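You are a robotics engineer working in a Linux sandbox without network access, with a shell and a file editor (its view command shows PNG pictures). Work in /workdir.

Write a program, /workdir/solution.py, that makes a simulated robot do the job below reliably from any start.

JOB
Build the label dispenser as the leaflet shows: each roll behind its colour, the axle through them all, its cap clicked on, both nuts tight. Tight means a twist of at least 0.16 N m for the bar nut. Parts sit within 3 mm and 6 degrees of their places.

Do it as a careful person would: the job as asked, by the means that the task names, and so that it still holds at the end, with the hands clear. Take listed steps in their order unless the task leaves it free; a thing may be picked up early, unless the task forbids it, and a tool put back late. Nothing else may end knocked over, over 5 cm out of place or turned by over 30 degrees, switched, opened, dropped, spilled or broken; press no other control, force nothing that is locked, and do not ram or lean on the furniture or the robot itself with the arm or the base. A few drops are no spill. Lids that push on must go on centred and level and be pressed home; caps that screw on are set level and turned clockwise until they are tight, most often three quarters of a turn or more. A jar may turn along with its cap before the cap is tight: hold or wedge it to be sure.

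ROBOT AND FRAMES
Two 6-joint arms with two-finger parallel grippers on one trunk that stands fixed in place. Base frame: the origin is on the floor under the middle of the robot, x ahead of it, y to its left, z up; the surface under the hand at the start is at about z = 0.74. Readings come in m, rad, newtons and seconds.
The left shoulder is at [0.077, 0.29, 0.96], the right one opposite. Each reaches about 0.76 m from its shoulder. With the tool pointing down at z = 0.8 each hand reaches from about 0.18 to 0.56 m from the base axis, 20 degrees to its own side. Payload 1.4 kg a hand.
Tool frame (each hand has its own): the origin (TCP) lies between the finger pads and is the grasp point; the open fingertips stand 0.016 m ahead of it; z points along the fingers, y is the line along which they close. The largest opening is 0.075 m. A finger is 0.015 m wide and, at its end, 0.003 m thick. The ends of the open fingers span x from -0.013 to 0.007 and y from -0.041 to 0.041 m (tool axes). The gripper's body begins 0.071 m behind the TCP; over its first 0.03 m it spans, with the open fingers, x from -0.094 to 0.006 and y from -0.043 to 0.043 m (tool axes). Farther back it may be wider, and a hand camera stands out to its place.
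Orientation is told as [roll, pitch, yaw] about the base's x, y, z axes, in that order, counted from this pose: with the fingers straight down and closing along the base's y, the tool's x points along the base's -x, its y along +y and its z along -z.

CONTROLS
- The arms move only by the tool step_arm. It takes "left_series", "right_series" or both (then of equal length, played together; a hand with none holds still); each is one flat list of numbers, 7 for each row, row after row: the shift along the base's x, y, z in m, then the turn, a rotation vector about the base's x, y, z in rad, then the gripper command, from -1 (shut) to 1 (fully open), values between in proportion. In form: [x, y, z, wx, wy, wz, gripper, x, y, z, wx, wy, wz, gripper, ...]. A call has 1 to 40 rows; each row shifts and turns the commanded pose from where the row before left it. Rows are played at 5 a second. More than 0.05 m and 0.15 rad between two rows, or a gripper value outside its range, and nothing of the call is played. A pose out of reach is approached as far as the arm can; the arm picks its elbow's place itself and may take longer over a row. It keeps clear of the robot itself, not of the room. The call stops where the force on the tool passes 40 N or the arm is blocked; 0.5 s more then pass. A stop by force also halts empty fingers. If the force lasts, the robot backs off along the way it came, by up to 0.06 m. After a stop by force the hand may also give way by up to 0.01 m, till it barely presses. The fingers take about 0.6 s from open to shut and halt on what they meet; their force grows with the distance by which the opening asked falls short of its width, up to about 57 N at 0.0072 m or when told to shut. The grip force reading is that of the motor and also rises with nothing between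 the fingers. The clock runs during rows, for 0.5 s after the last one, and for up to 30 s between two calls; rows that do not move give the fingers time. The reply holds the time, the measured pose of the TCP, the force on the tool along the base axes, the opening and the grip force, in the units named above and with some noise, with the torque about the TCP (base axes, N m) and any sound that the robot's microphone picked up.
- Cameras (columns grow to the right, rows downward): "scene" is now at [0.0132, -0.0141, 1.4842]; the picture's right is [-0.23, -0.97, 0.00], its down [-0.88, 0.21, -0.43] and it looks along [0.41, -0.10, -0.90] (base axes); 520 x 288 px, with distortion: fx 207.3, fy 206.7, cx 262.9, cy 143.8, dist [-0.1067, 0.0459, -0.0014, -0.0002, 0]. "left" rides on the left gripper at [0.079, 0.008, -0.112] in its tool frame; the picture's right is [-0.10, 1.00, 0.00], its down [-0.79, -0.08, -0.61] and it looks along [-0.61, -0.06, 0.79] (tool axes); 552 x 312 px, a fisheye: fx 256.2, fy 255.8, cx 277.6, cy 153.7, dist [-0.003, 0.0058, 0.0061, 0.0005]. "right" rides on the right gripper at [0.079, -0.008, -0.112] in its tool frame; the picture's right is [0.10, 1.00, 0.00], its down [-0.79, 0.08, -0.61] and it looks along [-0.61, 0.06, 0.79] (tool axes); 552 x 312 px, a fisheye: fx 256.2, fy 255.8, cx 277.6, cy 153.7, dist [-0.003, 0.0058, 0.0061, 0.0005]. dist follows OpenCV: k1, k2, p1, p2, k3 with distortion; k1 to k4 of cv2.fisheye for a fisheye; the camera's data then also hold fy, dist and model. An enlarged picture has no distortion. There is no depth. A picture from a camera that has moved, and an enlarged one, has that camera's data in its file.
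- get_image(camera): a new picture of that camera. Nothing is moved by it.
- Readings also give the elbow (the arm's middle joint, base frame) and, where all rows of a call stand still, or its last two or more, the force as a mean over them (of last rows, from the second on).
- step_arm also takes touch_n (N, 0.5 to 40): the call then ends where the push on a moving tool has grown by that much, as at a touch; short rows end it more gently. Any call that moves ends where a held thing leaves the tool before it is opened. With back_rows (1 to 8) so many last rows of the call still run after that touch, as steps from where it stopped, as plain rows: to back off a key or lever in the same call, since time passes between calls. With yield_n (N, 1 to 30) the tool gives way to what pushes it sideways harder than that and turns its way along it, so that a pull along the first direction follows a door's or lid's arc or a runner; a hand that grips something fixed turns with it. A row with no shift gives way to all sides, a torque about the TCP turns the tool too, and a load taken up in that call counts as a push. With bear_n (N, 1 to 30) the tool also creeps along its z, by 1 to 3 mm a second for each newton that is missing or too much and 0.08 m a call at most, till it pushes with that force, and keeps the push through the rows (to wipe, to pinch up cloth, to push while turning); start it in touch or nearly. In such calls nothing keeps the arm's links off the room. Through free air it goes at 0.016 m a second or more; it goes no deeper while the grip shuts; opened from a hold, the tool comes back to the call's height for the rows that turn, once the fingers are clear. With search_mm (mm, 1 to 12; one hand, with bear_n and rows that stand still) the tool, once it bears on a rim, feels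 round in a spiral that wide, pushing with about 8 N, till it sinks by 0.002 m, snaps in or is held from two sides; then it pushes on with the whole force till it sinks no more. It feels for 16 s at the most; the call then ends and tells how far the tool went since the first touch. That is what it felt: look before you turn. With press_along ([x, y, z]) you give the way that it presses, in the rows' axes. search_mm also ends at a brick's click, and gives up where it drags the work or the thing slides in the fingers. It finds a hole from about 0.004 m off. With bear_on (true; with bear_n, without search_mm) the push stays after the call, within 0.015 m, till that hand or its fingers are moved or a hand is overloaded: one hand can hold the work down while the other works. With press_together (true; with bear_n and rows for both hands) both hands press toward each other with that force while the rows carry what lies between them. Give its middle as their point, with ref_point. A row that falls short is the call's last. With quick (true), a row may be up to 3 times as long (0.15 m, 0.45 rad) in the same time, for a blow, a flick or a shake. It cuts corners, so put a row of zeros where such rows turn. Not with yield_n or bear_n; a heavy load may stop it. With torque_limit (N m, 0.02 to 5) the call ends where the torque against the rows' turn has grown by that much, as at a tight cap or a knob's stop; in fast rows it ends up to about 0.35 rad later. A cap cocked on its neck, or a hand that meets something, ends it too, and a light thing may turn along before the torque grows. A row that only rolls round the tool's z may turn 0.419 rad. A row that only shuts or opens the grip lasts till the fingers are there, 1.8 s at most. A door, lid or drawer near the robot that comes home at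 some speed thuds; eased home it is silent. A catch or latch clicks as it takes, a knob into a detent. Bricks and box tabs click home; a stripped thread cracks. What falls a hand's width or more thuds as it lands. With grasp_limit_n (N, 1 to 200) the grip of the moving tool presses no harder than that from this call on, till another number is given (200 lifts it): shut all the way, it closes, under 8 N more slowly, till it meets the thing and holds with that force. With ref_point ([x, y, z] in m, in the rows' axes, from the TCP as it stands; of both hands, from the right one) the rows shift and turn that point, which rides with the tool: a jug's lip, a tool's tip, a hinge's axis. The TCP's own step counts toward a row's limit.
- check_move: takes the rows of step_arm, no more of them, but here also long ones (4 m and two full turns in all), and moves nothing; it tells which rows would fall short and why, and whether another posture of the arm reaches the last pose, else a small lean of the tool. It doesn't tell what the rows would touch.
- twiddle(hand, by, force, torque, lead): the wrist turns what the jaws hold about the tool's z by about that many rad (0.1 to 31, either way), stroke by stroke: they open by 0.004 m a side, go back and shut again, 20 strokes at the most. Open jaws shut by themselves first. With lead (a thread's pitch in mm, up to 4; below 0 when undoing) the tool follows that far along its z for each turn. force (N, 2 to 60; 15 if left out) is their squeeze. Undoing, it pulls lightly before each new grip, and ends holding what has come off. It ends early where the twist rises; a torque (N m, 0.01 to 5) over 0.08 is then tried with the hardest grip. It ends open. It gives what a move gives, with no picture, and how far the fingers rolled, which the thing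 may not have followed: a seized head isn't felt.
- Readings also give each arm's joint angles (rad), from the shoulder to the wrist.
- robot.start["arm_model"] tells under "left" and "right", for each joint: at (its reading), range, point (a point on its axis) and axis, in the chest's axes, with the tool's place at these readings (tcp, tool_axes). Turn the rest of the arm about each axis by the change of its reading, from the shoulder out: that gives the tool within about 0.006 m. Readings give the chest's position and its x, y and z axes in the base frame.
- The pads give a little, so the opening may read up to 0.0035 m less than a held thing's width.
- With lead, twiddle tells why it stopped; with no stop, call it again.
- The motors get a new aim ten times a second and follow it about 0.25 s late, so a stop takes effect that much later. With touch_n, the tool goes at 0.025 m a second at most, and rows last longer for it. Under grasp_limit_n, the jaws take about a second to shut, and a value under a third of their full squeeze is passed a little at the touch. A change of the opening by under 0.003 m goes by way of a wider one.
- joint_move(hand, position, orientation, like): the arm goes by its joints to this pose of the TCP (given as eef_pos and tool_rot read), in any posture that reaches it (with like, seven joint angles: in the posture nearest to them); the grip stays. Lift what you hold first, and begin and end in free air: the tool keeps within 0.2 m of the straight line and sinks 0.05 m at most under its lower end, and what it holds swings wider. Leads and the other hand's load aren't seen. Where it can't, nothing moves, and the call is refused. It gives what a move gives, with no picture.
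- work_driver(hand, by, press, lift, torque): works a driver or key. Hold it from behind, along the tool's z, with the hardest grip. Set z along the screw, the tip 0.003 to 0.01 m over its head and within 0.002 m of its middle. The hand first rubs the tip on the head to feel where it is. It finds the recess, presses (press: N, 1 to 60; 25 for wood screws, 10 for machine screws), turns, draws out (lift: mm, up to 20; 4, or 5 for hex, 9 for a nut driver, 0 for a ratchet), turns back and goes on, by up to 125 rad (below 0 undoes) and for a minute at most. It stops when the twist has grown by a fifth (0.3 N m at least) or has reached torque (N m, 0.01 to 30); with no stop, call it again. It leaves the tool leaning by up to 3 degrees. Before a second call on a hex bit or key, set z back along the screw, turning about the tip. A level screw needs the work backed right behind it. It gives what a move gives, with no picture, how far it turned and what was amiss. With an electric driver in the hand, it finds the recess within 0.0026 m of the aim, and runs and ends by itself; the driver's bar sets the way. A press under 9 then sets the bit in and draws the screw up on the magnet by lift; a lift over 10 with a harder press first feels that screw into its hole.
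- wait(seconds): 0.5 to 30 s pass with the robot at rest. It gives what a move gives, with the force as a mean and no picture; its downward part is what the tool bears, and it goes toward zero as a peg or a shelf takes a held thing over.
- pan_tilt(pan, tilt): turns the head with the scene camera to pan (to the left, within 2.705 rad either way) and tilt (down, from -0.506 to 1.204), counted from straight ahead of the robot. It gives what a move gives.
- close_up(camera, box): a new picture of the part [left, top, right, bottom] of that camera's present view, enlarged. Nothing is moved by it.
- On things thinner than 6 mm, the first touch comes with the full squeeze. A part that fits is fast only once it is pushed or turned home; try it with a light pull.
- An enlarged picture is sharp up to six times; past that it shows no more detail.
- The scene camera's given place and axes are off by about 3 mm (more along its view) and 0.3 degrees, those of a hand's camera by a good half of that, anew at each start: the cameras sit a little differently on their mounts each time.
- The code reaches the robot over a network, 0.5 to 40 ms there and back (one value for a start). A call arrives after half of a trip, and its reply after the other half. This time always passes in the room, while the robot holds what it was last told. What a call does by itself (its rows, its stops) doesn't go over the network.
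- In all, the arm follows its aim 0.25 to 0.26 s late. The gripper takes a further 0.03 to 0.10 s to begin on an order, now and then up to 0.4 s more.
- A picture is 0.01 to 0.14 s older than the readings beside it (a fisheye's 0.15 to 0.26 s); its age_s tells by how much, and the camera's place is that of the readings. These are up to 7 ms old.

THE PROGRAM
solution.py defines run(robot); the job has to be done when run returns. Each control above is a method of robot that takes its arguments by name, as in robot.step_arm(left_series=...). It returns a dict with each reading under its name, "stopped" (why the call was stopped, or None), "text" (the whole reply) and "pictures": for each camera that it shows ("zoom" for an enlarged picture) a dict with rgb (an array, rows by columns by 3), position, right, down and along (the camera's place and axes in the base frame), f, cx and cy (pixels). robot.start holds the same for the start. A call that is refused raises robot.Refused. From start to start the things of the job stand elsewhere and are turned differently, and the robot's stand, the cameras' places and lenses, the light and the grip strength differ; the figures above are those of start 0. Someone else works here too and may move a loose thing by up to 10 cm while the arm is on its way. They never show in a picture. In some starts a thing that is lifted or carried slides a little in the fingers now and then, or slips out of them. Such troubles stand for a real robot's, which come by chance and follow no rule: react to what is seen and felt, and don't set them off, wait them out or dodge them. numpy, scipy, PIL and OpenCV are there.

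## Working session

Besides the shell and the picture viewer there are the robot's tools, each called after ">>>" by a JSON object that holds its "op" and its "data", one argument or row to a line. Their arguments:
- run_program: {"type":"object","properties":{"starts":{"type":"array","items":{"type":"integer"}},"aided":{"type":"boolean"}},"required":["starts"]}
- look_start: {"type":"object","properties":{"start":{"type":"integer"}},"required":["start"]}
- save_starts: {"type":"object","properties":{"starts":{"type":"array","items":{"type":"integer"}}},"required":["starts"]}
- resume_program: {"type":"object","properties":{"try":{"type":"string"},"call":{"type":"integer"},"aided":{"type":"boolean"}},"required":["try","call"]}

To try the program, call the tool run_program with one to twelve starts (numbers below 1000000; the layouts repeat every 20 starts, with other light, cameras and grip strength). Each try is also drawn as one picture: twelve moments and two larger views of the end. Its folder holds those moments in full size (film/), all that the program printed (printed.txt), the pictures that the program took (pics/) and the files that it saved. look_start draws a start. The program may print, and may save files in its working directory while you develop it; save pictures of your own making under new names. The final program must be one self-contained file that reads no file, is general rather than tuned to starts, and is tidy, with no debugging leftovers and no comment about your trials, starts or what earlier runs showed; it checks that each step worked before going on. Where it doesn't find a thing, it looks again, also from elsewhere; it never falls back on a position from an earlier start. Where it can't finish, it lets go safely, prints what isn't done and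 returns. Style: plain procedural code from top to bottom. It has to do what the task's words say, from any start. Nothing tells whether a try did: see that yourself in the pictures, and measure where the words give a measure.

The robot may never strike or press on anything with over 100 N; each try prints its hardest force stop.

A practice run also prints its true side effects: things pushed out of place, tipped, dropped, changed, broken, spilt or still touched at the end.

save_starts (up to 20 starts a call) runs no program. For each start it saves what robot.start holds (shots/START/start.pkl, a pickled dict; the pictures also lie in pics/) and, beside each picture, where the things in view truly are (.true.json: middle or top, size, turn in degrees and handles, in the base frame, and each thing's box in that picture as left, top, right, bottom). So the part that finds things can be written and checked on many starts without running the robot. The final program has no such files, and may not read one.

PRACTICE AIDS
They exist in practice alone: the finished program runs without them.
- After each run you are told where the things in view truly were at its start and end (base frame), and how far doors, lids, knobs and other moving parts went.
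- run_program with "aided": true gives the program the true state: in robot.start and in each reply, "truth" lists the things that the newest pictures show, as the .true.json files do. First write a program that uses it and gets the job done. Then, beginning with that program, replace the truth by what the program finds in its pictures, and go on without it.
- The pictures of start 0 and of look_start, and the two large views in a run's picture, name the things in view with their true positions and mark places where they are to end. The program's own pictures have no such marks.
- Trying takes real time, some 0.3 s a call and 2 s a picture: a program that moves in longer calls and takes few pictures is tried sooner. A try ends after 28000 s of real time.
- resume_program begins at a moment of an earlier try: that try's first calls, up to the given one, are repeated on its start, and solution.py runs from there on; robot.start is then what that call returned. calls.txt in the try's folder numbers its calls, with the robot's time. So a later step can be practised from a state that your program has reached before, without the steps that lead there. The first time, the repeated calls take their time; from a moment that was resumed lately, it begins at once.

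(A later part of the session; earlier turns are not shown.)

```bash
cd /workdir && cat src/a_geometry.py src/b_shapes.py src/c_filter.py
```

```text
"""Builds the label dispenser: guide bar, nuts, end plates, dividers, rolls, axle and cap.

The arms' own readings are a few millimetres and degrees off, so every step is guided by pictures.
One Kalman filter holds the errors of the arms and cameras and the poses of all parts; it is fed by
fitting the parts' outlines to the edges in enlarged pictures.
"""
import itertools

import cv2
import numpy as np
from scipy.spatial import ConvexHull

HANDS = ("left", "right")
X, Y, Z = np.eye(3)
TOOL_DOWN = np.diag([-1.0, 1.0, -1.0])
MAX_OPENING = 0.075
ARM_STIFFNESS = 1500   # N/m, in a soft posture

ROBOT = {}    # the robot, its newest readings and the cameras' lenses
ARMS = {}     # for each hand: kinematic model, read pose, opening, what it holds
FRAMES = {}   # parts, fingers and cameras, each posed on a parent frame
BELIEF = {}   # the filter's state vector and covariance


class Trouble(Exception):
    """A step did not work."""


# ---------------------------------------------------------------- rigid motions

def turn(vector):
    """Rotation matrix of a rotation vector."""
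    return cv2.Rodrigues(np.asarray(vector, float))[0]


def turn_vector(rotation):
    """Rotation vector of a rotation matrix."""
    sine = (rotation - rotation.T)[[2, 0, 1], [1, 2, 0]] / 2
    if np.linalg.norm(sine) < 1e-3 and np.trace(rotation) > 0:
        return sine
    return cv2.Rodrigues(np.ascontiguousarray(rotation))[0].ravel()


def pose(position=(0, 0, 0), rotation=np.eye(3)):
    matrix = np.eye(4)
    matrix[:3, :3] = rotation
    matrix[:3, 3] = position
    return matrix


def inverse(matrix):
    return pose(-matrix[:3, :3].T @ matrix[:3, 3], matrix[:3, :3].T)


def apply(matrix, points):
    return np.asarray(points, float) @ matrix[:3, :3].T + matrix[:3, 3]


def shifted(matrix, shift):
    return pose(shift) @ matrix


def turned_about(point, vector):
    """The motion that turns everything about an axis through a point."""
    rotation = turn(vector)
    return pose(point - rotation @ point, rotation)


def difference(goal, start):
    """Shift and rotation vector that lead from one pose to another."""
    return np.r_[goal[:3, 3] - start[:3, 3], turn_vector(goal[:3, :3] @ start[:3, :3].T)]


def unit(vector):
    return vector / np.linalg.norm(vector, axis=-1, keepdims=True)


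def angle_between(first, second):
    return np.arctan2(np.linalg.norm(np.cross(first, second)), first @ second)


def shortest_turn(start, end):
    """Rotation vector that takes one direction to another."""
    axis = np.cross(start, end)
    return axis / max(np.linalg.norm(axis), 1e-9) * angle_between(start, end)


def spins(axis, count):
    return [pose(rotation=turn(2 * np.pi * index / count * axis)) for index in range(count)]


def downward(yaw=0.0, pitch=0.0, roll=0.0):
    """Tool orientation: straight down, then tilted, then turned about the vertical."""
    return turn(yaw * Z) @ turn(pitch * Y) @ turn(roll * X) @ TOOL_DOWN


def twists(axes, points):
    """Columns of velocity at the origin and spin, for turns about axes through points."""
    return np.vstack([np.cross(points, axes).T, axes.T])


# ---------------------------------------------------------------- the kit and the hands (metres)

BASE_HEIGHT = 0.022
BASE_FRONT, BASE_BACK, BASE_HALF = -0.068, 0.040, 0.145
SLOT_PITCH, SLOT_DEPTH = 0.034, 0.014
STUD_X, STUD_Y, STUD_HEIGHT, WASHER_HEIGHT = -0.052, 0.128, 0.0226, 0.0016
BAR_HEIGHT = 0.012
PLATE_RADIUS, PLATE_FOOT, PLATE_HALF, PLATE_HOLE = 0.028, 0.044, 0.0025, 0.0063
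AXLE_HEIGHT = PLATE_FOOT - SLOT_DEPTH
AXLE_HALF, KNOB_LENGTH = 0.121, 0.018
ROLL_RADIUS, ROLL_HALF = 0.027, 0.012
NUT_HEIGHT, NUT_BOSS, NUT_PITCH = 0.017, 0.005, 0.001
CAP_HALF = 0.010
FINGER_TIP = 0.0156
ALONG_Y = pose(rotation=turn(-np.pi / 2 * X))


def polyline(corners, step=0.003, closed=False):
    """Edge samples, each a point and a direction, along straight lines."""
    corners = np.array(corners, float)
    ends = np.roll(corners, -1, axis=0) if closed else corners[1:]
    samples = []
    for start, end in zip(corners, ends):
        count = max(1, round(np.linalg.norm(end - start) / step))
        along = (np.arange(count)[:, None] + 0.5) / count
        samples.append(np.hstack([start + along * (end - start), np.tile(unit(end - start), (count, 1))]))
    return np.vstack(samples)


def ring(radius, centre, count=32):
    """Edge samples on a circle about the z axis."""
    angles = np.linspace(0, 2 * np.pi, count, endpoint=False)
    outward = np.c_[np.cos(angles), np.sin(angles), 0 * angles]
    return np.hstack([np.array(centre) + radius * outward, np.cross(Z, outward)])


def placed(matrix, edges):
    return np.hstack([apply(matrix, edges[:, :3]), edges[:, 3:] @ matrix[:3, :3].T])


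def rectangle(xs, ys, z):
    return [(xs[0], ys[0], z), (xs[1], ys[0], z), (xs[1], ys[1], z), (xs[0], ys[1], z)]


def box(xs, ys, zs):
    return np.array(list(itertools.product(xs, ys, zs)), float)


def turned_body(profile, count=24):
    """Corners of a body of revolution about z, given as (radius, height) pairs."""
    return np.vstack([ring(radius, (0, 0, height), count)[:, :3] for radius, height in profile])


def shape(edges=(), solids=(), rounds=()):
    """A model: sharp edges, convex solids (as corners) and cylinders (pose, radius, from, to)."""
    planes = [np.unique(ConvexHull(corners).equations.round(7), axis=0) for corners in solids]
    edges = np.vstack([np.zeros((0, 6)), *edges])
    return {"edges": edges, "rounds": list(rounds), "corners": list(solids), "planes": planes,
            "points": np.vstack([edges[:, :3], *solids])}


def base_shape():
    outline = (BASE_FRONT, BASE_BACK), (-BASE_HALF, BASE_HALF)
    edges = [polyline(rectangle(*outline, 0), 0.004, True)]
    solids, rounds = [box(*outline, (-BASE_HEIGHT, 0))], []
    for y in np.arange(-3, 4) * SLOT_PITCH:
        edges.append(polyline(rectangle((-0.0285, 0.0285), (y - 0.003, y + 0.003), 0), 0.003, True))
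    for y, side in itertools.product(np.arange(-2.5, 3) * SLOT_PITCH, (-1, 1)):
        section = [(0.006, 0), (0.0195, 0), (0.0205, 0.011)]
        solids.append(np.array([(side * x, y + half, z) for x, z in section for half in (-0.01, 0.01)]))
    for y in (-STUD_Y, STUD_Y):
        stud = pose((STUD_X, y, 0))
        edges.append(ring(0.008, (STUD_X, y, WASHER_HEIGHT), 16))
        solids.append(apply(stud, turned_body([(0.003, 0), (0.003, STUD_HEIGHT)], 12)))
        rounds.append((stud, 0.003, 0.004, STUD_HEIGHT - 0.002))
    return shape(edges, solids, rounds)


def bar_shape():
    outline, top = ((-0.008, 0.008), (-0.14, 0.14)), BAR_HEIGHT / 2
    edges = [polyline(rectangle(*outline, z), 0.004, True) for z in (-top, top)]
    edges += [polyline([(x, y, -top), (x, y, top)]) for x, y in itertools.product(*outline)]
    edges += [ring(0.0036, (0, y, z), 16) for y in (-STUD_Y, STUD_Y) for z in (-top, top)]
    return shape(edges, [box(*outline, (-top, top))])


def plate_shape():
    """The origin is the middle of the hole; the plate's thickness lies along y."""
    arc = [(PLATE_RADIUS * np.cos(a), PLATE_RADIUS * np.sin(a)) for a in np.linspace(0, np.pi, 11)]
    outline = arc + [(-PLATE_RADIUS, -PLATE_FOOT), (PLATE_RADIUS, -PLATE_FOOT)]
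    faces = [np.array([(x, y, z) for x, z in outline]) for y in (-PLATE_HALF, PLATE_HALF)]
    edges = [polyline(face, 0.0025, True) for face in faces]
    edges += [polyline([faces[0][k], faces[1][k]], 0.001) for k in (-2, -1)]
    edges += [placed(ALONG_Y, ring(PLATE_HOLE, (0, 0, y), 20)) for y in (-PLATE_HALF, PLATE_HALF)]
    return shape(edges, [np.vstack(faces)])


def roll_shape():
    edges = [placed(ALONG_Y, ring(radius, (0, 0, y), count))
             for y in (-ROLL_HALF, ROLL_HALF) for radius, count in ((ROLL_RADIUS, 64), (0.012, 20))]
    body = turned_body([(ROLL_RADIUS, -ROLL_HALF), (ROLL_RADIUS, ROLL_HALF)])
    return shape(edges, [apply(ALONG_Y, body)], [(ALONG_Y, ROLL_RADIUS, -ROLL_HALF, ROLL_HALF)])


def axle_shape():
    """The tip points along y."""
    neck, cone = KNOB_LENGTH - AXLE_HALF, AXLE_HALF - 0.01
    knob = [(0.012, 0.001 - AXLE_HALF), (0.012, neck)]
    edges = [placed(ALONG_Y, ring(radius, (0, 0, y), 32)) for radius, y in knob]
    edges.append(placed(ALONG_Y, ring(0.002, (0, 0, AXLE_HALF), 12)))
    bodies = [turned_body(knob), turned_body([(0.005, neck), (0.005, cone), (0.002, AXLE_HALF)], 16)]
    rounds = [(ALONG_Y, 0.012, knob[0][1], neck), (ALONG_Y, 0.005, neck, cone)]
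    return shape(edges, [apply(ALONG_Y, body) for body in bodies], rounds)


def nut_shape():
    """The origin is the middle of the underside."""
    head = [(0.0118, NUT_BOSS + 0.0004), (0.0118, NUT_HEIGHT - 0.001), (0.0109, NUT_HEIGHT)]
    boss = [(0.0073, 0), (0.0073, NUT_BOSS)]
    edges = [ring(radius, (0, 0, z), 40) for radius, z in head[:2]]
    edges += [ring(0.0033, (0, 0, NUT_HEIGHT), 32), ring(0.0073, (0, 0, 0), 20)]
    return shape(edges, [turned_body(head), turned_body(boss)], [(pose(), 0.012, head[0][1], head[1][1])])


def cap_shape():
    """The closed end points along z."""
    profile = [(0.012, -CAP_HALF), (0.012, CAP_HALF - 0.002), (0.010, CAP_HALF)]
    edges = [ring(radius, (0, 0, z), 40) for radius, z in profile]
    return shape(edges, [turned_body(profile)], [(pose(), 0.012, -CAP_HALF, CAP_HALF - 0.002)])


def finger_shape(side):
    """One finger in tool axes, with its pad in the plane y = 0."""
    mirror = np.array([1, side, 1])
    tip = box((-0.0057, 0.0058), (0, 0.0029), (FINGER_TIP,)) * mirror
    knee = box((-0.0291, 0.0056), (0, 0.0079), (-0.0105,)) * mirror
    root = box((-0.083, 0.007), (0, 0.0305), (-0.071,)) * mirror
    edges = [polyline([tip[2], tip[0], knee[0]], 0.001),
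             polyline([tip[3], knee[3], 0.7 * knee[3] + 0.3 * root[3]], 0.001)]
    return shape(edges, [np.vstack([tip, knee]), np.vstack([knee, root])])


def hand_shape():
    """The gripper's body and motor in tool axes."""
    motor = apply(pose((-0.044, 0, 0)), turned_body([(0.032, -0.19), (0.032, -0.09)], 12))
    return shape([], [box((-0.094, 0.006), (-0.048, 0.048), (-0.101, -0.071)), motor])


SHAPES = {"base": base_shape(), "bar": bar_shape(), "plate": plate_shape(), "roll": roll_shape(),
          "axle": axle_shape(), "nut": nut_shape(), "cap": cap_shape(), "hand": hand_shape(),
          "finger -1": finger_shape(-1), "finger 1": finger_shape(1), "none": shape(),
          "camera": shape([], [box((-0.016, 0.016), (-0.016, 0.016), (-0.032, -0.002))]),
          "leaflet": shape([], [box((0.205, 0.3), (-0.23, 0.23), (-BASE_HEIGHT, 0.3))])}
OBSTACLES = ("base", "bar", "plate", "roll", "axle", "nut", "cap", "leaflet")


# ---------------------------------------------------------------- kinematics

def chain(hand, angles):
    """The tool's pose and each joint's axis and place at these joint angles."""
    arm = ARMS[hand]
    motion, axes, points = pose(), [], []
    for axis, point, angle in zip(arm["axes"], arm["points"], angles - arm["home"]):
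        axes.append(motion[:3, :3] @ axis)
        points.append(apply(motion, point))
        motion = motion @ turned_about(point, angle * axis)
    return motion @ arm["tool"], np.array(axes), np.array(points)


def joints_for(hand, goal):
    """Joint angles that put the tool at a pose, and the smallest room that a joint has left."""
    arm = ARMS[hand]
    reach = goal[:3, 3] - 0.044 * goal[:3, 0] - 0.15 * goal[:3, 2] - arm["points"][0]
    heading = np.arctan2(reach[1], reach[0]) * arm["axes"][0][2]
    angles = np.array([heading, 0.6, 1.5, 1.0, 1.57, 0.0])
    for _ in range(25):
        tool, axes, points = chain(hand, angles)
        error = difference(goal, tool)
        if np.abs(error).max() < 1e-4:
            low, high = arm["range"].T
            return angles, min((angles - low).min(), (high - angles).min(), 0.4 * angles[2] ** 2)
        jacobian = twists(axes, points - tool[:3, 3])
        step = np.linalg.solve(jacobian.T @ jacobian + 1e-5 * np.eye(6), jacobian.T @ error)
        angles = angles + step / max(1.0, np.abs(step).max() / 0.6)
    return angles, -1.0


def gravity_torques(tool, axes, points):
    """Rough torque of the arm's own weight on each joint."""
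    weights = [(1, 1.5, points[1:3].mean(0)), (2, 1.0, points[2:4].mean(0)), (3, 0.5, points[4]),
               (5, 0.9, apply(tool, (-0.03, 0, -0.11)))]
    torques = np.zeros(6)
    for last, mass, centre in weights:
        moments = np.cross(centre - points, -9.81 * mass * Z)
        torques[:last + 1] += (moments * axes).sum(1)[:last + 1]
    return torques


# ---------------------------------------------------------------- the filter

SHOULDER_ERROR = np.array([0.008, 0.005, 0.004, 0.007, 0.012, 0.004])
JOINT_OFFSET = np.array([0.01, 0.015, 0.015, 0.045, 0.045, 0.05])
JOINT_SAG = np.array([0, 0.0008, 0.001, 0.009, 0.011, 0])
JOINT_PLAY = np.array([0.003, 0.002, 0.003, 0.003, 0.003, 0.003])
SCENE_CAMERA_ERROR = np.array([0.003, 0.003, 0.005, 0.005, 0.005, 0.005])


def new_states(spread, mean=0.0):
    """Appends states to the filter and returns their indices."""
    count = len(BELIEF["mean"])
    BELIEF["mean"] = np.r_[BELIEF["mean"], np.zeros(len(spread)) + mean]
    BELIEF["cov"] = np.pad(BELIEF["cov"], (0, len(spread)))
    indices = np.arange(count, count + len(spread))
    BELIEF["cov"][indices, indices] = np.square(spread)
    return indices


def fade(indices, keep, spread):
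    """Lets states forget: each keeps a share of its value and tends to the given spread."""
    BELIEF["mean"][indices] *= keep
    BELIEF["cov"][indices] *= np.reshape(keep, (-1, 1))
    BELIEF["cov"][:, indices] *= keep
    BELIEF["cov"][indices, indices] += (1 - np.square(keep)) * np.square(spread)


def set_frame(name, parent, local, spread, kind=None):
    """Poses a frame on its parent, forgetting what was known of it."""
    if name not in FRAMES:
        FRAMES[name] = {"states": new_states(np.zeros(6)), "kind": kind or "none"}
    FRAMES[name].update(parent=parent, local=local, lost=False)
    fade(FRAMES[name]["states"], np.zeros(6), spread)


def arm_error(hand, angles, mean):
    """The motion from the read to the true tool pose, and its change with the filter's states."""
    arm = ARMS[hand]
    read, axes, points = chain(hand, angles)
    torques = gravity_torques(read, axes, points)
    error = mean[arm["offset"]] + mean[arm["play"]] + mean[arm["sag"]] * torques
    true, axes, points = chain(hand, angles + error)
    shoulder = shifted(turned_about(arm["points"][0], mean[arm["shoulder"][3:]]), mean[arm["shoulder"][:3]])
    joints = twists(axes @ shoulder[:3, :3].T, apply(shoulder, points))
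    jacobian = np.zeros((6, len(mean)))
    jacobian[:, arm["shoulder"]] = np.hstack([np.eye(6, 3), twists(np.eye(3), arm["points"][0])])
    jacobian[:, arm["offset"]] = jacobian[:, arm["play"]] = joints
    jacobian[:, arm["sag"]] = joints * torques
    return shoulder @ true @ inverse(read), jacobian


def frame(name, mean):
    """The pose of a hand or frame, and its twist for a change of each of the filter's states."""
    if name == "room":
        return pose(), np.zeros((6, len(mean)))
    if name in HANDS:
        error, jacobian = arm_error(name, ARMS[name]["angles"], mean)
        return error @ ARMS[name]["read"], jacobian
    entry = FRAMES[name]
    matrix, jacobian = frame(entry["parent"], mean)
    error = mean[entry["states"]]
    matrix = matrix @ entry["local"] @ pose(error[:3], turn(error[3:]))
    jacobian[:3, entry["states"][:3]] = matrix[:3, :3] @ turn(-error[3:])
    jacobian[:, entry["states"][3:]] = twists(matrix[:3, :3].T, matrix[:3, 3])
    return matrix, jacobian


def where(name, seen_from="room"):
    """The best estimate of a pose."""
    return inverse(frame(seen_from, BELIEF["mean"])[0]) @ frame(name, BELIEF["mean"])[0]


def doubt(name, seen_from):
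    """The standard deviation of a frame's position, as seen from another."""
    relative = frame(name, BELIEF["mean"])[1] - frame(seen_from, BELIEF["mean"])[1]
    shift = relative[:3] + np.cross(relative[3:].T, where(name)[:3, 3]).T
    return np.sqrt(np.trace(shift @ BELIEF["cov"] @ shift.T))


def reading_for(hand, goal):
    """The pose that the arm reads when the tool truly is at the goal, with its joint angles."""
    mean = BELIEF["mean"].copy()
    mean[ARMS[hand]["play"]] = 0
    reading = inverse(arm_error(hand, ARMS[hand]["angles"], mean)[0]) @ goal
    angles, room = joints_for(hand, reading)
    return inverse(arm_error(hand, angles, mean)[0]) @ goal, angles, room


def note_readings(reply):
    """Takes over the readings of a reply, and lets the filter follow the arms."""
    ROBOT["last"] = reply
    ROBOT["heard"] += str(reply.get("heard", ""))
    for hand in HANDS:
        arm = ARMS[hand]
        roll, pitch, yaw = reply[hand + "_tool_rot"]
        angles = np.array(reply[hand + "_joint angles"])[arm["joints"]]
        travel = np.abs(angles - arm["angles"])
        if travel.max() > 0:
            fade(arm["play"], np.exp(-travel / 0.02 - travel.max() / 0.2), JOINT_PLAY)
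            BELIEF["cov"][arm["offset"], arm["offset"]] += min(travel.max(), 0.5) * 0.002 ** 2
        arm.update(read=pose(reply[hand + "_eef_pos"], downward(yaw, pitch, roll)), angles=angles,
                   gap=reply[hand + "_finger_gap"])
        for side in (-1, 1):
            FRAMES[f"{hand} finger {side}"]["local"] = pose(side * arm["gap"] / 2 * Y)


def camera_pose(picture):
    axes = np.array([picture["right"], picture["down"], picture["along"]], float).T
    return pose(picture["position"], turn(turn_vector(axes)))


def set_up(robot):
    """Fills the tables from what the robot tells at the start."""
    start = robot.start
    for table in (ROBOT, ARMS, FRAMES, BELIEF):
        table.clear()
    ROBOT.update(robot=robot, lenses=dict(start["pictures"]), random=np.random.default_rng(0), heard="")
    BELIEF.update(mean=np.zeros(0), cov=np.zeros((0, 0)))
    chest = pose(start["chest position"], np.array(start["chest axes"], float).T)
    for hand in HANDS:
        model = start["arm_model"][hand]
        joints = np.flatnonzero(np.abs(model["axis"]).sum(1))
        home = np.array(model["at"])[joints]
        ARMS[hand] = {
            "joints": joints, "home": home, "angles": home, "range": np.array(model["range"])[joints],
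            "axes": unit(np.array(model["axis"])[joints]) @ chest[:3, :3].T,
            "points": apply(chest, np.array(model["point"])[joints]),
            "tool": chest @ pose(model["tcp"], turn(turn_vector(np.array(model["tool_axes"]).T))),
            "shoulder": new_states(SHOULDER_ERROR), "offset": new_states(JOINT_OFFSET), "play": new_states(JOINT_PLAY),
            "sag": new_states(JOINT_SAG / 2, JOINT_SAG), "opening": MAX_OPENING, "holds": None}
        set_frame(hand + " body", hand, pose(), np.zeros(6), "hand")
        for side in (-1, 1):
            set_frame(f"{hand} finger {side}", hand, pose(), np.zeros(6), f"finger {side}")
    note_readings(start)
    for hand in HANDS:
        mount = inverse(ARMS[hand]["read"]) @ camera_pose(start["pictures"][hand])
        set_frame(hand + " camera", hand, mount, [0.002] * 3 + [0.003] * 3, "camera")
    set_frame("scene camera", "room", camera_pose(start["pictures"]["scene"]), SCENE_CAMERA_ERROR)
```

```bash
cd /workdir && cat src/d_vision.py src/e_motion.py
```

```text
# ---------------------------------------------------------------- pictures and outlines

DIRECTIONS = 8


def lens_pixels(camera, points):
    """Where points appear in a camera's whole picture."""
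    lens = ROBOT["lenses"][camera]
    x, y, z = apply(inverse(where(camera + " camera")), points).T
    radius = np.hypot(x, y) + 1e-9
    if lens["model"] == "fisheye":
        bent = np.arctan2(radius, z)
    else:
        slope = np.minimum(radius / np.maximum(z, 1e-3), 1.6)
        bent = slope * (1 + lens["dist"][0] * slope ** 2 + lens["dist"][1] * slope ** 4)
    return np.c_[x, y] * (lens["f"] * bent / radius)[:, None] + (lens["cx"], lens["cy"])


def mat_pixels(image):
    """Where the green mat fills the neighbourhood of a pixel: its lines and shadows belong to no part."""
    red, green, blue = cv2.split(cv2.medianBlur(image, 5))
    greenness = 2 * green - red - blue
    mat = np.uint8((greenness > 0.14) & (greenness < 0.5) & (np.abs(red - blue) < 0.25))
    return cv2.erode(cv2.dilate(mat, np.ones((3, 3))), np.ones((9, 9))) > 0


def prepare(camera, picture):
    """A view: the picture, with the nearest edge pixel of each direction for every pixel."""
    image = cv2.GaussianBlur(np.log(picture["rgb"].astype(np.float32) + 30), (0, 0), 0.8)
    gradients = [cv2.Sobel(image, cv2.CV_32F, *order) * 250 for order in ((1, 0), (0, 1))]
    channel = np.hypot(*gradients).argmax(2)[..., None]
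    across, down = [np.take_along_axis(gradient, channel, 2)[..., 0] for gradient in gradients]
    mat = mat_pixels(image)
    edges = (cv2.Canny(across.astype(np.int16), down.astype(np.int16), 35, 70, L2gradient=True) > 0) & ~mat
    direction = np.arctan2(down, across) * DIRECTIONS / np.pi
    nearest = np.full((DIRECTIONS, *edges.shape, 2), -999, np.int16)
    for index in range(DIRECTIONS):
        mask = edges & (np.abs((direction - index + DIRECTIONS / 2) % DIRECTIONS - DIRECTIONS / 2) < 0.9)
        if mask.any():
            labels = cv2.distanceTransformWithLabels(np.uint8(~mask), cv2.DIST_L2, 5,
                                                     labelType=cv2.DIST_LABEL_PIXEL)[1]
            nearest[index] = np.argwhere(mask)[:, ::-1].astype(np.int16)[labels - 1]
    hsv = cv2.cvtColor(picture["rgb"].astype(np.float32) / 255, cv2.COLOR_RGB2HSV)
    return {"camera": camera + " camera", "rgb": picture["rgb"], "hsv": hsv, "image": image, "nearest": nearest,
            "mat": mat, "f": picture["f"], "centre": np.array([picture["cx"], picture["cy"]]),
            "size": np.array(edges.shape[::-1])}


def pixel_box(camera, points, margin):
    """The corners of the part of a camera's picture that covers the points and a margin round them."""
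    points = np.reshape(points, (-1, 1, 3)) + box(*[(-margin, margin)] * 3)
    pixels = lens_pixels(camera, points.reshape(-1, 3))
    size = np.array(ROBOT["lenses"][camera]["rgb"].shape[1::-1])
    low = np.clip(pixels.min(0), 0, size - 40)
    return low, np.clip(pixels.max(0), low + 40, size)


def enlarge(camera, low, high):
    reply = ROBOT["robot"].close_up(camera=camera, box=[int(value) for value in (*low, *high)])
    picture = reply["pictures"]["zoom"]
    if camera in HANDS:
        ARMS[camera]["read"] = camera_pose(picture) @ inverse(FRAMES[camera + " camera"]["local"])
    return picture


def look(camera, points, margin=0.01):
    """An enlarged view that covers the points, with a margin in metres round them."""
    return prepare(camera, enlarge(camera, *pixel_box(camera, points, margin)))


def stitch(pictures, points):
    """One view of the points, put together from enlarged pictures of the scene camera."""
    focus = 850.0
    seen = apply(inverse(where("scene camera")), points)
    pixels = focus * np.clip(seen[:, :2] / seen[:, 2:], -1.3, 1.3)
    size = np.ptp(pixels, axis=0).astype(int)
    total, weight = np.zeros((size[1], size[0], 3)), np.full((size[1], size[0], 1), 1e-6)
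    for picture in pictures:
        scale = focus / picture["f"]
        shift = -pixels.min(0) - scale * np.array([picture["cx"], picture["cy"]])
        warp = np.c_[scale * np.eye(2), shift]
        share = np.outer(*map(np.bartlett, picture["rgb"].shape[:2]))
        share = cv2.warpAffine(share, warp, size)[..., None]
        total += share * cv2.warpAffine(picture["rgb"], warp, size, flags=cv2.INTER_CUBIC)
        weight += share
    centre = -pixels.min(0)
    return prepare("scene", {"rgb": np.uint8(total / weight), "f": focus, "cx": centre[0], "cy": centre[1]})


def overview(points):
    """A sharp view of a wide area from the scene camera."""
    low, high = pixel_box("scene", points, 0)
    tile = np.minimum((140, 78), high - low)
    starts = [np.linspace(first, last, int(np.ceil((last - first) / (0.8 * length))) + 1)
              for first, last, length in zip(low, high - tile, tile)]
    return stitch([enlarge("scene", start, start + tile) for start in itertools.product(*starts)], points)


def project(view, points):
    """Pixels of points that are given in the camera's axes."""
    return view["centre"] + view["f"] * points[..., :2] / np.maximum(points[..., 2:], 1e-3)


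def inside(view, pixels, border=3):
    return ((pixels > border) & (pixels < view["size"] - 1 - border)).all(-1)


def behind(planes, eye, points, grow):
    """Which points a convex solid, grown by a margin, hides from the eye."""
    start = planes[:, :3] @ eye + planes[:, 3] - grow
    fall = start - (points @ planes[:, :3].T + planes[:, 3] - grow)
    crossing = start / np.where(np.abs(fall) < 1e-12, 1e-12, fall)
    enter = np.where(fall >= 0, crossing, 0).max(1, initial=0)
    return enter < np.where(fall < 0, crossing, 1).min(1, initial=1)


def behind_arm(hand, eye, points):
    """Which points the links of an arm hide from the eye."""
    joints = chain(hand, ARMS[hand]["angles"])[2]
    links = [np.linspace(joints[k], joints[k + 1], count) for k, count in ((1, 8), (2, 8), (3, 3))]
    centres, rays = np.vstack(links) - eye, points - eye
    along = np.clip(rays @ centres.T / (rays ** 2).sum(1)[:, None], 0, 1)
    return (np.linalg.norm(along[..., None] * rays[:, None] - centres, axis=2) < 0.045).any(1)


def all_poses(mean):
    """The pose of every frame."""
    poses = {name: frame(name, mean)[0] for name in ("room", *HANDS)}
    while len(poses) < len(FRAMES) + 3:
        for name, entry in FRAMES.items():
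            if name not in poses and entry["parent"] in poses:
                error = mean[entry["states"]]
                poses[name] = poses[entry["parent"]] @ entry["local"] @ pose(error[:3], turn(error[3:]))
    return poses


def unhidden(camera, points, poses, own=None):
    """Which points a camera sees past the parts, hands and arms."""
    eye = poses[camera][:3, 3]
    hidden = np.zeros(len(points), bool)
    for name, entry in FRAMES.items():
        if name not in poses or entry["lost"] and name != own:
            continue
        into = inverse(poses[name])
        local_eye, local_points = apply(into, eye), apply(into, points)
        for planes in SHAPES[entry["kind"]]["planes"]:
            hidden |= behind(planes, local_eye, local_points, -0.0002 if name == own else 0.0003)
    if camera == "scene camera" and "left" in poses:
        hidden |= behind_arm("left", eye, points) | behind_arm("right", eye, points)
    return ~hidden


def outline(name, eye, focus):
    """A part's edges and, for an eye in the part's axes, the outlines of round faces that show wide enough."""
    model = SHAPES[FRAMES[name]["kind"]]
    edges = [model["edges"]]
    for matrix, radius, start, end in model["rounds"]:
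        x, y, _ = apply(inverse(matrix), eye)
        if 1.5 < np.hypot(x, y) / radius < focus / 6:
            for side in (-1, 1):
                angle = np.arctan2(y, x) + side * np.arccos(radius / np.hypot(x, y))
                ends = [(radius * np.cos(angle), radius * np.sin(angle), z) for z in (start, end)]
                edges.append(placed(matrix, polyline(ends, 0.002 if end - start < 0.05 else 0.003)))
    return np.vstack(edges)


def inner_twins(edges, pixels, normals):
    """Which samples lie just inside another edge, too near it to be told apart in the picture."""
    outward = normals * np.sign(((pixels - pixels.sum(0) / max(len(pixels), 1)) * normals).sum(1))[:, None]
    ahead = outward @ pixels.T - (outward * pixels).sum(1)[:, None]
    first, second = np.nonzero((ahead > 0) & (ahead < 3) & (np.abs(edges[:, 3:] @ edges[:, 3:].T) > 0.995))
    apart = edges[second, :3] - edges[first, :3]
    along = np.abs((apart * edges[first, 3:]).sum(1))
    twins = (along < 0.0025) & (np.linalg.norm(apart, axis=1) > along + 0.0015)
    return np.isin(np.arange(len(edges)), first[twins])


def direction_index(normals):
    return np.round(np.arctan2(normals[:, 1], normals[:, 0]) * DIRECTIONS / np.pi).astype(int) % DIRECTIONS


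def row_and_column(view, pixels):
    """Indices into a picture, for pixels of any shape (..., 2)."""
    column, row = np.moveaxis(np.clip(np.round(pixels), 0, view["size"] - 1).astype(int), -1, 0)
    return row, column


def visible_edges(view, name, poses):
    """Point, pixel and normal in the picture of each edge sample that a view should show."""
    camera, part = poses[view["camera"]], poses[name]
    edges = placed(part, outline(name, apply(inverse(part), camera[:3, 3]), view["f"]))
    seen = placed(inverse(camera), edges)
    pixels = project(view, seen[:, :3])
    along = project(view, seen[:, :3] + 1e-4 * seen[:, 3:]) - pixels
    keep = inside(view, pixels) & (seen[:, 2] > 0.03)
    keep &= np.linalg.norm(along, axis=1) * seen[:, 2] > 2e-5 * view["f"]
    keep[keep] = unhidden(view["camera"], edges[keep, :3], poses, name)
    normals = unit(along[:, ::-1] * (-1, 1) + 1e-12)
    keep[keep] = ~inner_twins(edges[keep], pixels[keep], normals[keep])
    cells = np.c_[pixels // 4, direction_index(normals)]
    keep = np.flatnonzero(keep)[np.sort(np.unique(cells[keep], axis=0, return_index=True)[1])]
    return edges[keep, :3], pixels[keep], normals[keep]


def expected_edges(view, name, poses):
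    """Pixel, normal and the pixel's change with the part's twist, for each visible edge sample."""
    points, pixels, normals = visible_edges(view, name, poses)
    camera = poses[view["camera"]]
    seen = apply(inverse(camera), points)
    slopes = camera[:3, :2].T - (seen[:, :2] / seen[:, 2:])[..., None] * camera[:3, 2]
    slopes *= (view["f"] / seen[:, 2])[:, None, None]
    change = np.concatenate([slopes, np.cross(points[:, None], slopes)], axis=2)
    return pixels, normals, change


def nearest_edges(view, pixels, normals):
    """For pixels of any shape (..., samples, 2): the way to the nearest edge of the same direction."""
    return view["nearest"][(direction_index(normals), *row_and_column(view, pixels))] - pixels


def fine_edges(view, pixels, normals, reach):
    """The distance along each normal to the edge there, to a fraction of a pixel, or NaN."""
    steps = np.arange(-reach - 1.5, reach + 1.6, 0.5)
    profile = 0
    for aside in (-1.5, 0, 1.5):
        grid = (pixels + aside * normals[:, ::-1] * (-1, 1))[:, None] + steps[:, None] * normals[:, None]
        profile = profile + cv2.remap(view["image"], grid.astype(np.float32), None, cv2.INTER_LINEAR,
                                      borderMode=cv2.BORDER_REPLICATE) / 3
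    profile = np.exp(0.5 * profile)
    contrast = np.linalg.norm(profile[:, 4:] - profile[:, :-4], axis=2)
    before, middle, after, steps = contrast[:, :-2], contrast[:, 1:-1], contrast[:, 2:], steps[3:-3]
    peaks = (middle >= before) & (middle > after) & (middle > 0.35)
    best = np.argmax(peaks * np.sqrt(middle) * np.exp(-(steps / reach) ** 2), axis=1)
    before, middle, after = [values[np.arange(len(best)), best] for values in (before, middle, after)]
    offsets = steps[best] + 0.25 * (before - after) / np.minimum(before - 2 * middle + after, -1e-6)
    on_mat = view["mat"][row_and_column(view, pixels + offsets[:, None] * normals)]
    return np.where(peaks.any(1) & ~on_mat, offsets, np.nan)


def search_outline(views, expected, changes):
    """Tries many poses from the prior, slides each onto the nearest edges, and returns the best."""
    every = [slice(None, None, 1 + len(pixels) // 160) for pixels, _, _ in expected]
    size = changes[0].shape[2]
    spread = max(np.sqrt(np.mean(np.square(change).sum((1, 2)))) for change in changes if len(change))
    guesses = ROBOT["random"].normal(size=(int(np.clip(spread * 12, 30, 300)), size)) * 1.2
    guesses[0] = 0
    for width in np.geomspace(np.clip(spread / 2, 2, 10), 1.2, 9):
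        information, pull, score = np.eye(size), -guesses, -0.3 * np.square(guesses).sum(1)
        for view, (pixels, normals, _), change, some in zip(views, expected, changes, every):
            pixels, normals, change = pixels[some], normals[some], change[some]
            ways = nearest_edges(view, pixels + np.einsum("nij,gj->gni", change, guesses), normals)
            weights = 1 / (1 + np.square(ways).sum(2) / width ** 2) ** 2
            slopes = np.einsum("ni,nij->nj", normals, change)
            information = information + (weights[..., None] * slopes).transpose(0, 2, 1) @ slopes / width ** 2
            pull = pull + (weights * (ways * normals).sum(2)) @ slopes / width ** 2
            score = score + np.sqrt(weights).sum(1)
        best = guesses[np.argmax(score)]
        guesses = guesses + np.linalg.solve(information, pull[..., None])[..., 0]
    return best


def fit(name, views, least=0.5):
    """Fits a part's outline to the views and updates the filter; tells the share of it that is found, or 0."""
    mean, cov = BELIEF["mean"], BELIEF["cov"]
    relative = np.vstack([frame(name, mean)[1] - frame(view["camera"], mean)[1] for view in views])
    variances, axes = np.linalg.eigh(relative @ cov @ relative.T)
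    axes = axes[:, variances > 1e-12] / np.sqrt(variances[variances > 1e-12])
    gain = cov @ relative.T @ axes
    motions = (relative @ gain).reshape(len(views), 6, -1)
    guess = np.zeros(gain.shape[1])
    for reach in (None, 4, 2.5, 2):
        poses = all_poses(mean + gain @ guess)
        expected = [expected_edges(view, name, poses) for view in views]
        changes = [change @ motion for (_, _, change), motion in zip(expected, motions)]
        if sum(map(len, changes)) < 15:
            return 0.0
        if reach is None:
            guess = search_outline(views, expected, changes)
            continue
        offsets, slopes, weights = [], [], []
        for view, (pixels, normals, _), change in zip(views, expected, changes):
            if len(pixels):
                offsets.append(fine_edges(view, pixels, normals, reach))
                slopes.append(np.einsum("ni,nij->nj", normals, change))
                weights.append(np.full(len(pixels), min(1.0, 60 / len(pixels))))
        offsets, slopes, weights = np.concatenate(offsets), np.vstack(slopes), np.concatenate(weights)
        found, offsets = ~np.isnan(offsets), np.nan_to_num(offsets)
        step = np.zeros_like(guess)
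        for _ in range(4):
            trust = weights * found / (1 + np.square((offsets - slopes @ step) / (0.3 * reach)))
            information = np.eye(len(guess)) + (slopes.T * trust) @ slopes
            step = np.linalg.solve(information, slopes.T @ (trust * offsets) - guess)
        guess = guess + step
    share = np.mean(found & (np.abs(offsets - slopes @ step) < 1.0))
    FRAMES[name]["match"] = {"share": share, "count": len(found), "surprise": np.linalg.norm(guess)}
    if share < least or np.linalg.norm(guess) > 7:
        return 0.0
    BELIEF["mean"] = mean + gain @ guess
    BELIEF["cov"] = cov - gain @ (np.eye(len(guess)) - np.linalg.inv(information)) @ gain.T
    return share


def refit(name, views, modes, scales=(1, 3), least=0.5):
    """Fits a part that may have moved by multiples of some twists; a wider move must match clearly better."""
    states, before = np.ix_(FRAMES[name]["states"], FRAMES[name]["states"]), dict(BELIEF)
    best, outcome = 0.0, before
    for index, scale in enumerate(scales):
        BELIEF.update(mean=before["mean"], cov=before["cov"].copy())
        BELIEF["cov"][states] += scale ** 2 * modes.T @ modes
        score = fit(name, views, least) - 0.07 * index
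        if score > best:
            best, outcome = score, dict(BELIEF)
        if best > 0.75:
            break
    BELIEF.update(outcome)
    return best > 0


def corners_of(name):
    return apply(where(name), np.vstack(SHAPES[FRAMES[name]["kind"]]["corners"]))




# ---------------------------------------------------------------- moving the arms

def rows_for(hand, steps):
    grip = 2 * ARMS[hand]["opening"] / MAX_OPENING - 1
    return {hand + "_series": [float(value) for step in steps for value in (*step, grip)]}


def check_hands():
    """Raises if a part has left the fingers."""
    for hand, arm in ARMS.items():
        if arm["holds"] and arm["gap"] < arm["width"] - 0.003:
            name = arm["holds"]
            release(hand, "room")
            FRAMES[name]["lost"] = True
            raise Trouble(f"the {name} slipped out of the {hand} hand")


def play(hand, steps, settle=1, **options):
    """Plays rows of shift and turn; tells whether a limit given in the options ended them."""
    steps = list(steps) + [np.zeros(6)] * settle
    for first in range(0, len(steps), 40):
        reply = ROBOT["robot"].step_arm(**rows_for(hand, steps[first:first + 40]), **options)
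        note_readings(reply)
        check_hands()
        if reply["stopped"] and not options:
            raise Trouble(f"the {hand} hand was stopped: {reply['stopped']}")
        if reply["stopped"]:
            return True
    return False


def equal_steps(change, step=0.02):
    count = int(max(np.linalg.norm(change[:3]) / step, np.linalg.norm(change[3:]) / (4 * step))) + 1
    return [change / count] * count


def shift_hand(hand, shift, step=0.01, **options):
    return play(hand, equal_steps(np.r_[shift, 0, 0, 0], step), **options)


def move(hand, goal, step=0.01, **options):
    """Takes the tool to a true pose on a straight line, turning the way that the joints allow."""
    arm = ARMS[hand]
    reading, angles, room = reading_for(hand, goal)
    if room < 0:
        raise Trouble(f"the {hand} hand does not reach its goal")
    change = difference(reading, arm["read"])
    if np.linalg.norm(change[3:]) < 1.5:
        return play(hand, equal_steps(change, step), **options)
    middle = pose(arm["read"][:3, 3] + change[:3] / 2, chain(hand, (angles + arm["angles"]) / 2)[0][:3, :3])
    halves = difference(middle, arm["read"]), difference(reading, middle)
    return play(hand, equal_steps(halves[0], step) + equal_steps(halves[1], step), **options)


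def nudge(hand, goal, step=0.005):
    """Shifts the command by what the tool still lacks of a true pose."""
    play(hand, equal_steps(difference(goal, where(hand)), step))


def follow(hand, goals, **options):
    """Takes the tool along true poses that lie close together, from the first one, where it is."""
    readings = [reading_for(hand, goal)[0] for goal in goals]
    return play(hand, [difference(after, before) for before, after in itertools.pairwise(readings)], **options)


def set_opening(hand, opening, **options):
    ARMS[hand]["opening"] = min(opening, MAX_OPENING)
    play(hand, [], settle=2, **options)


def grasp(hand, name, width, held):
    """Shuts the fingers on a part of this width, which brings it into a known pose between them."""
    opening = ARMS[hand]["opening"]
    set_opening(hand, 0, grasp_limit_n=200)
    if not width - 0.0035 < ARMS[hand]["gap"] < width + 0.0025:
        set_opening(hand, opening)
        FRAMES[name]["lost"] = True
        raise Trouble(f"the {name} is not between the fingers")
    set_frame(name, hand, held, [0.0007] * 3 + [0.015] * 3)
    ARMS[hand].update(holds=name, width=ARMS[hand]["gap"])


def release(hand, parent):
    name = ARMS[hand]["holds"]
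    set_frame(name, parent, where(name, parent), [0.001] * 3 + [0.02] * 3)
    ARMS[hand]["holds"] = None


def let_go(hand, clearance=0.012):
    release(hand, "base")
    set_opening(hand, ARMS[hand]["width"] + clearance)
```

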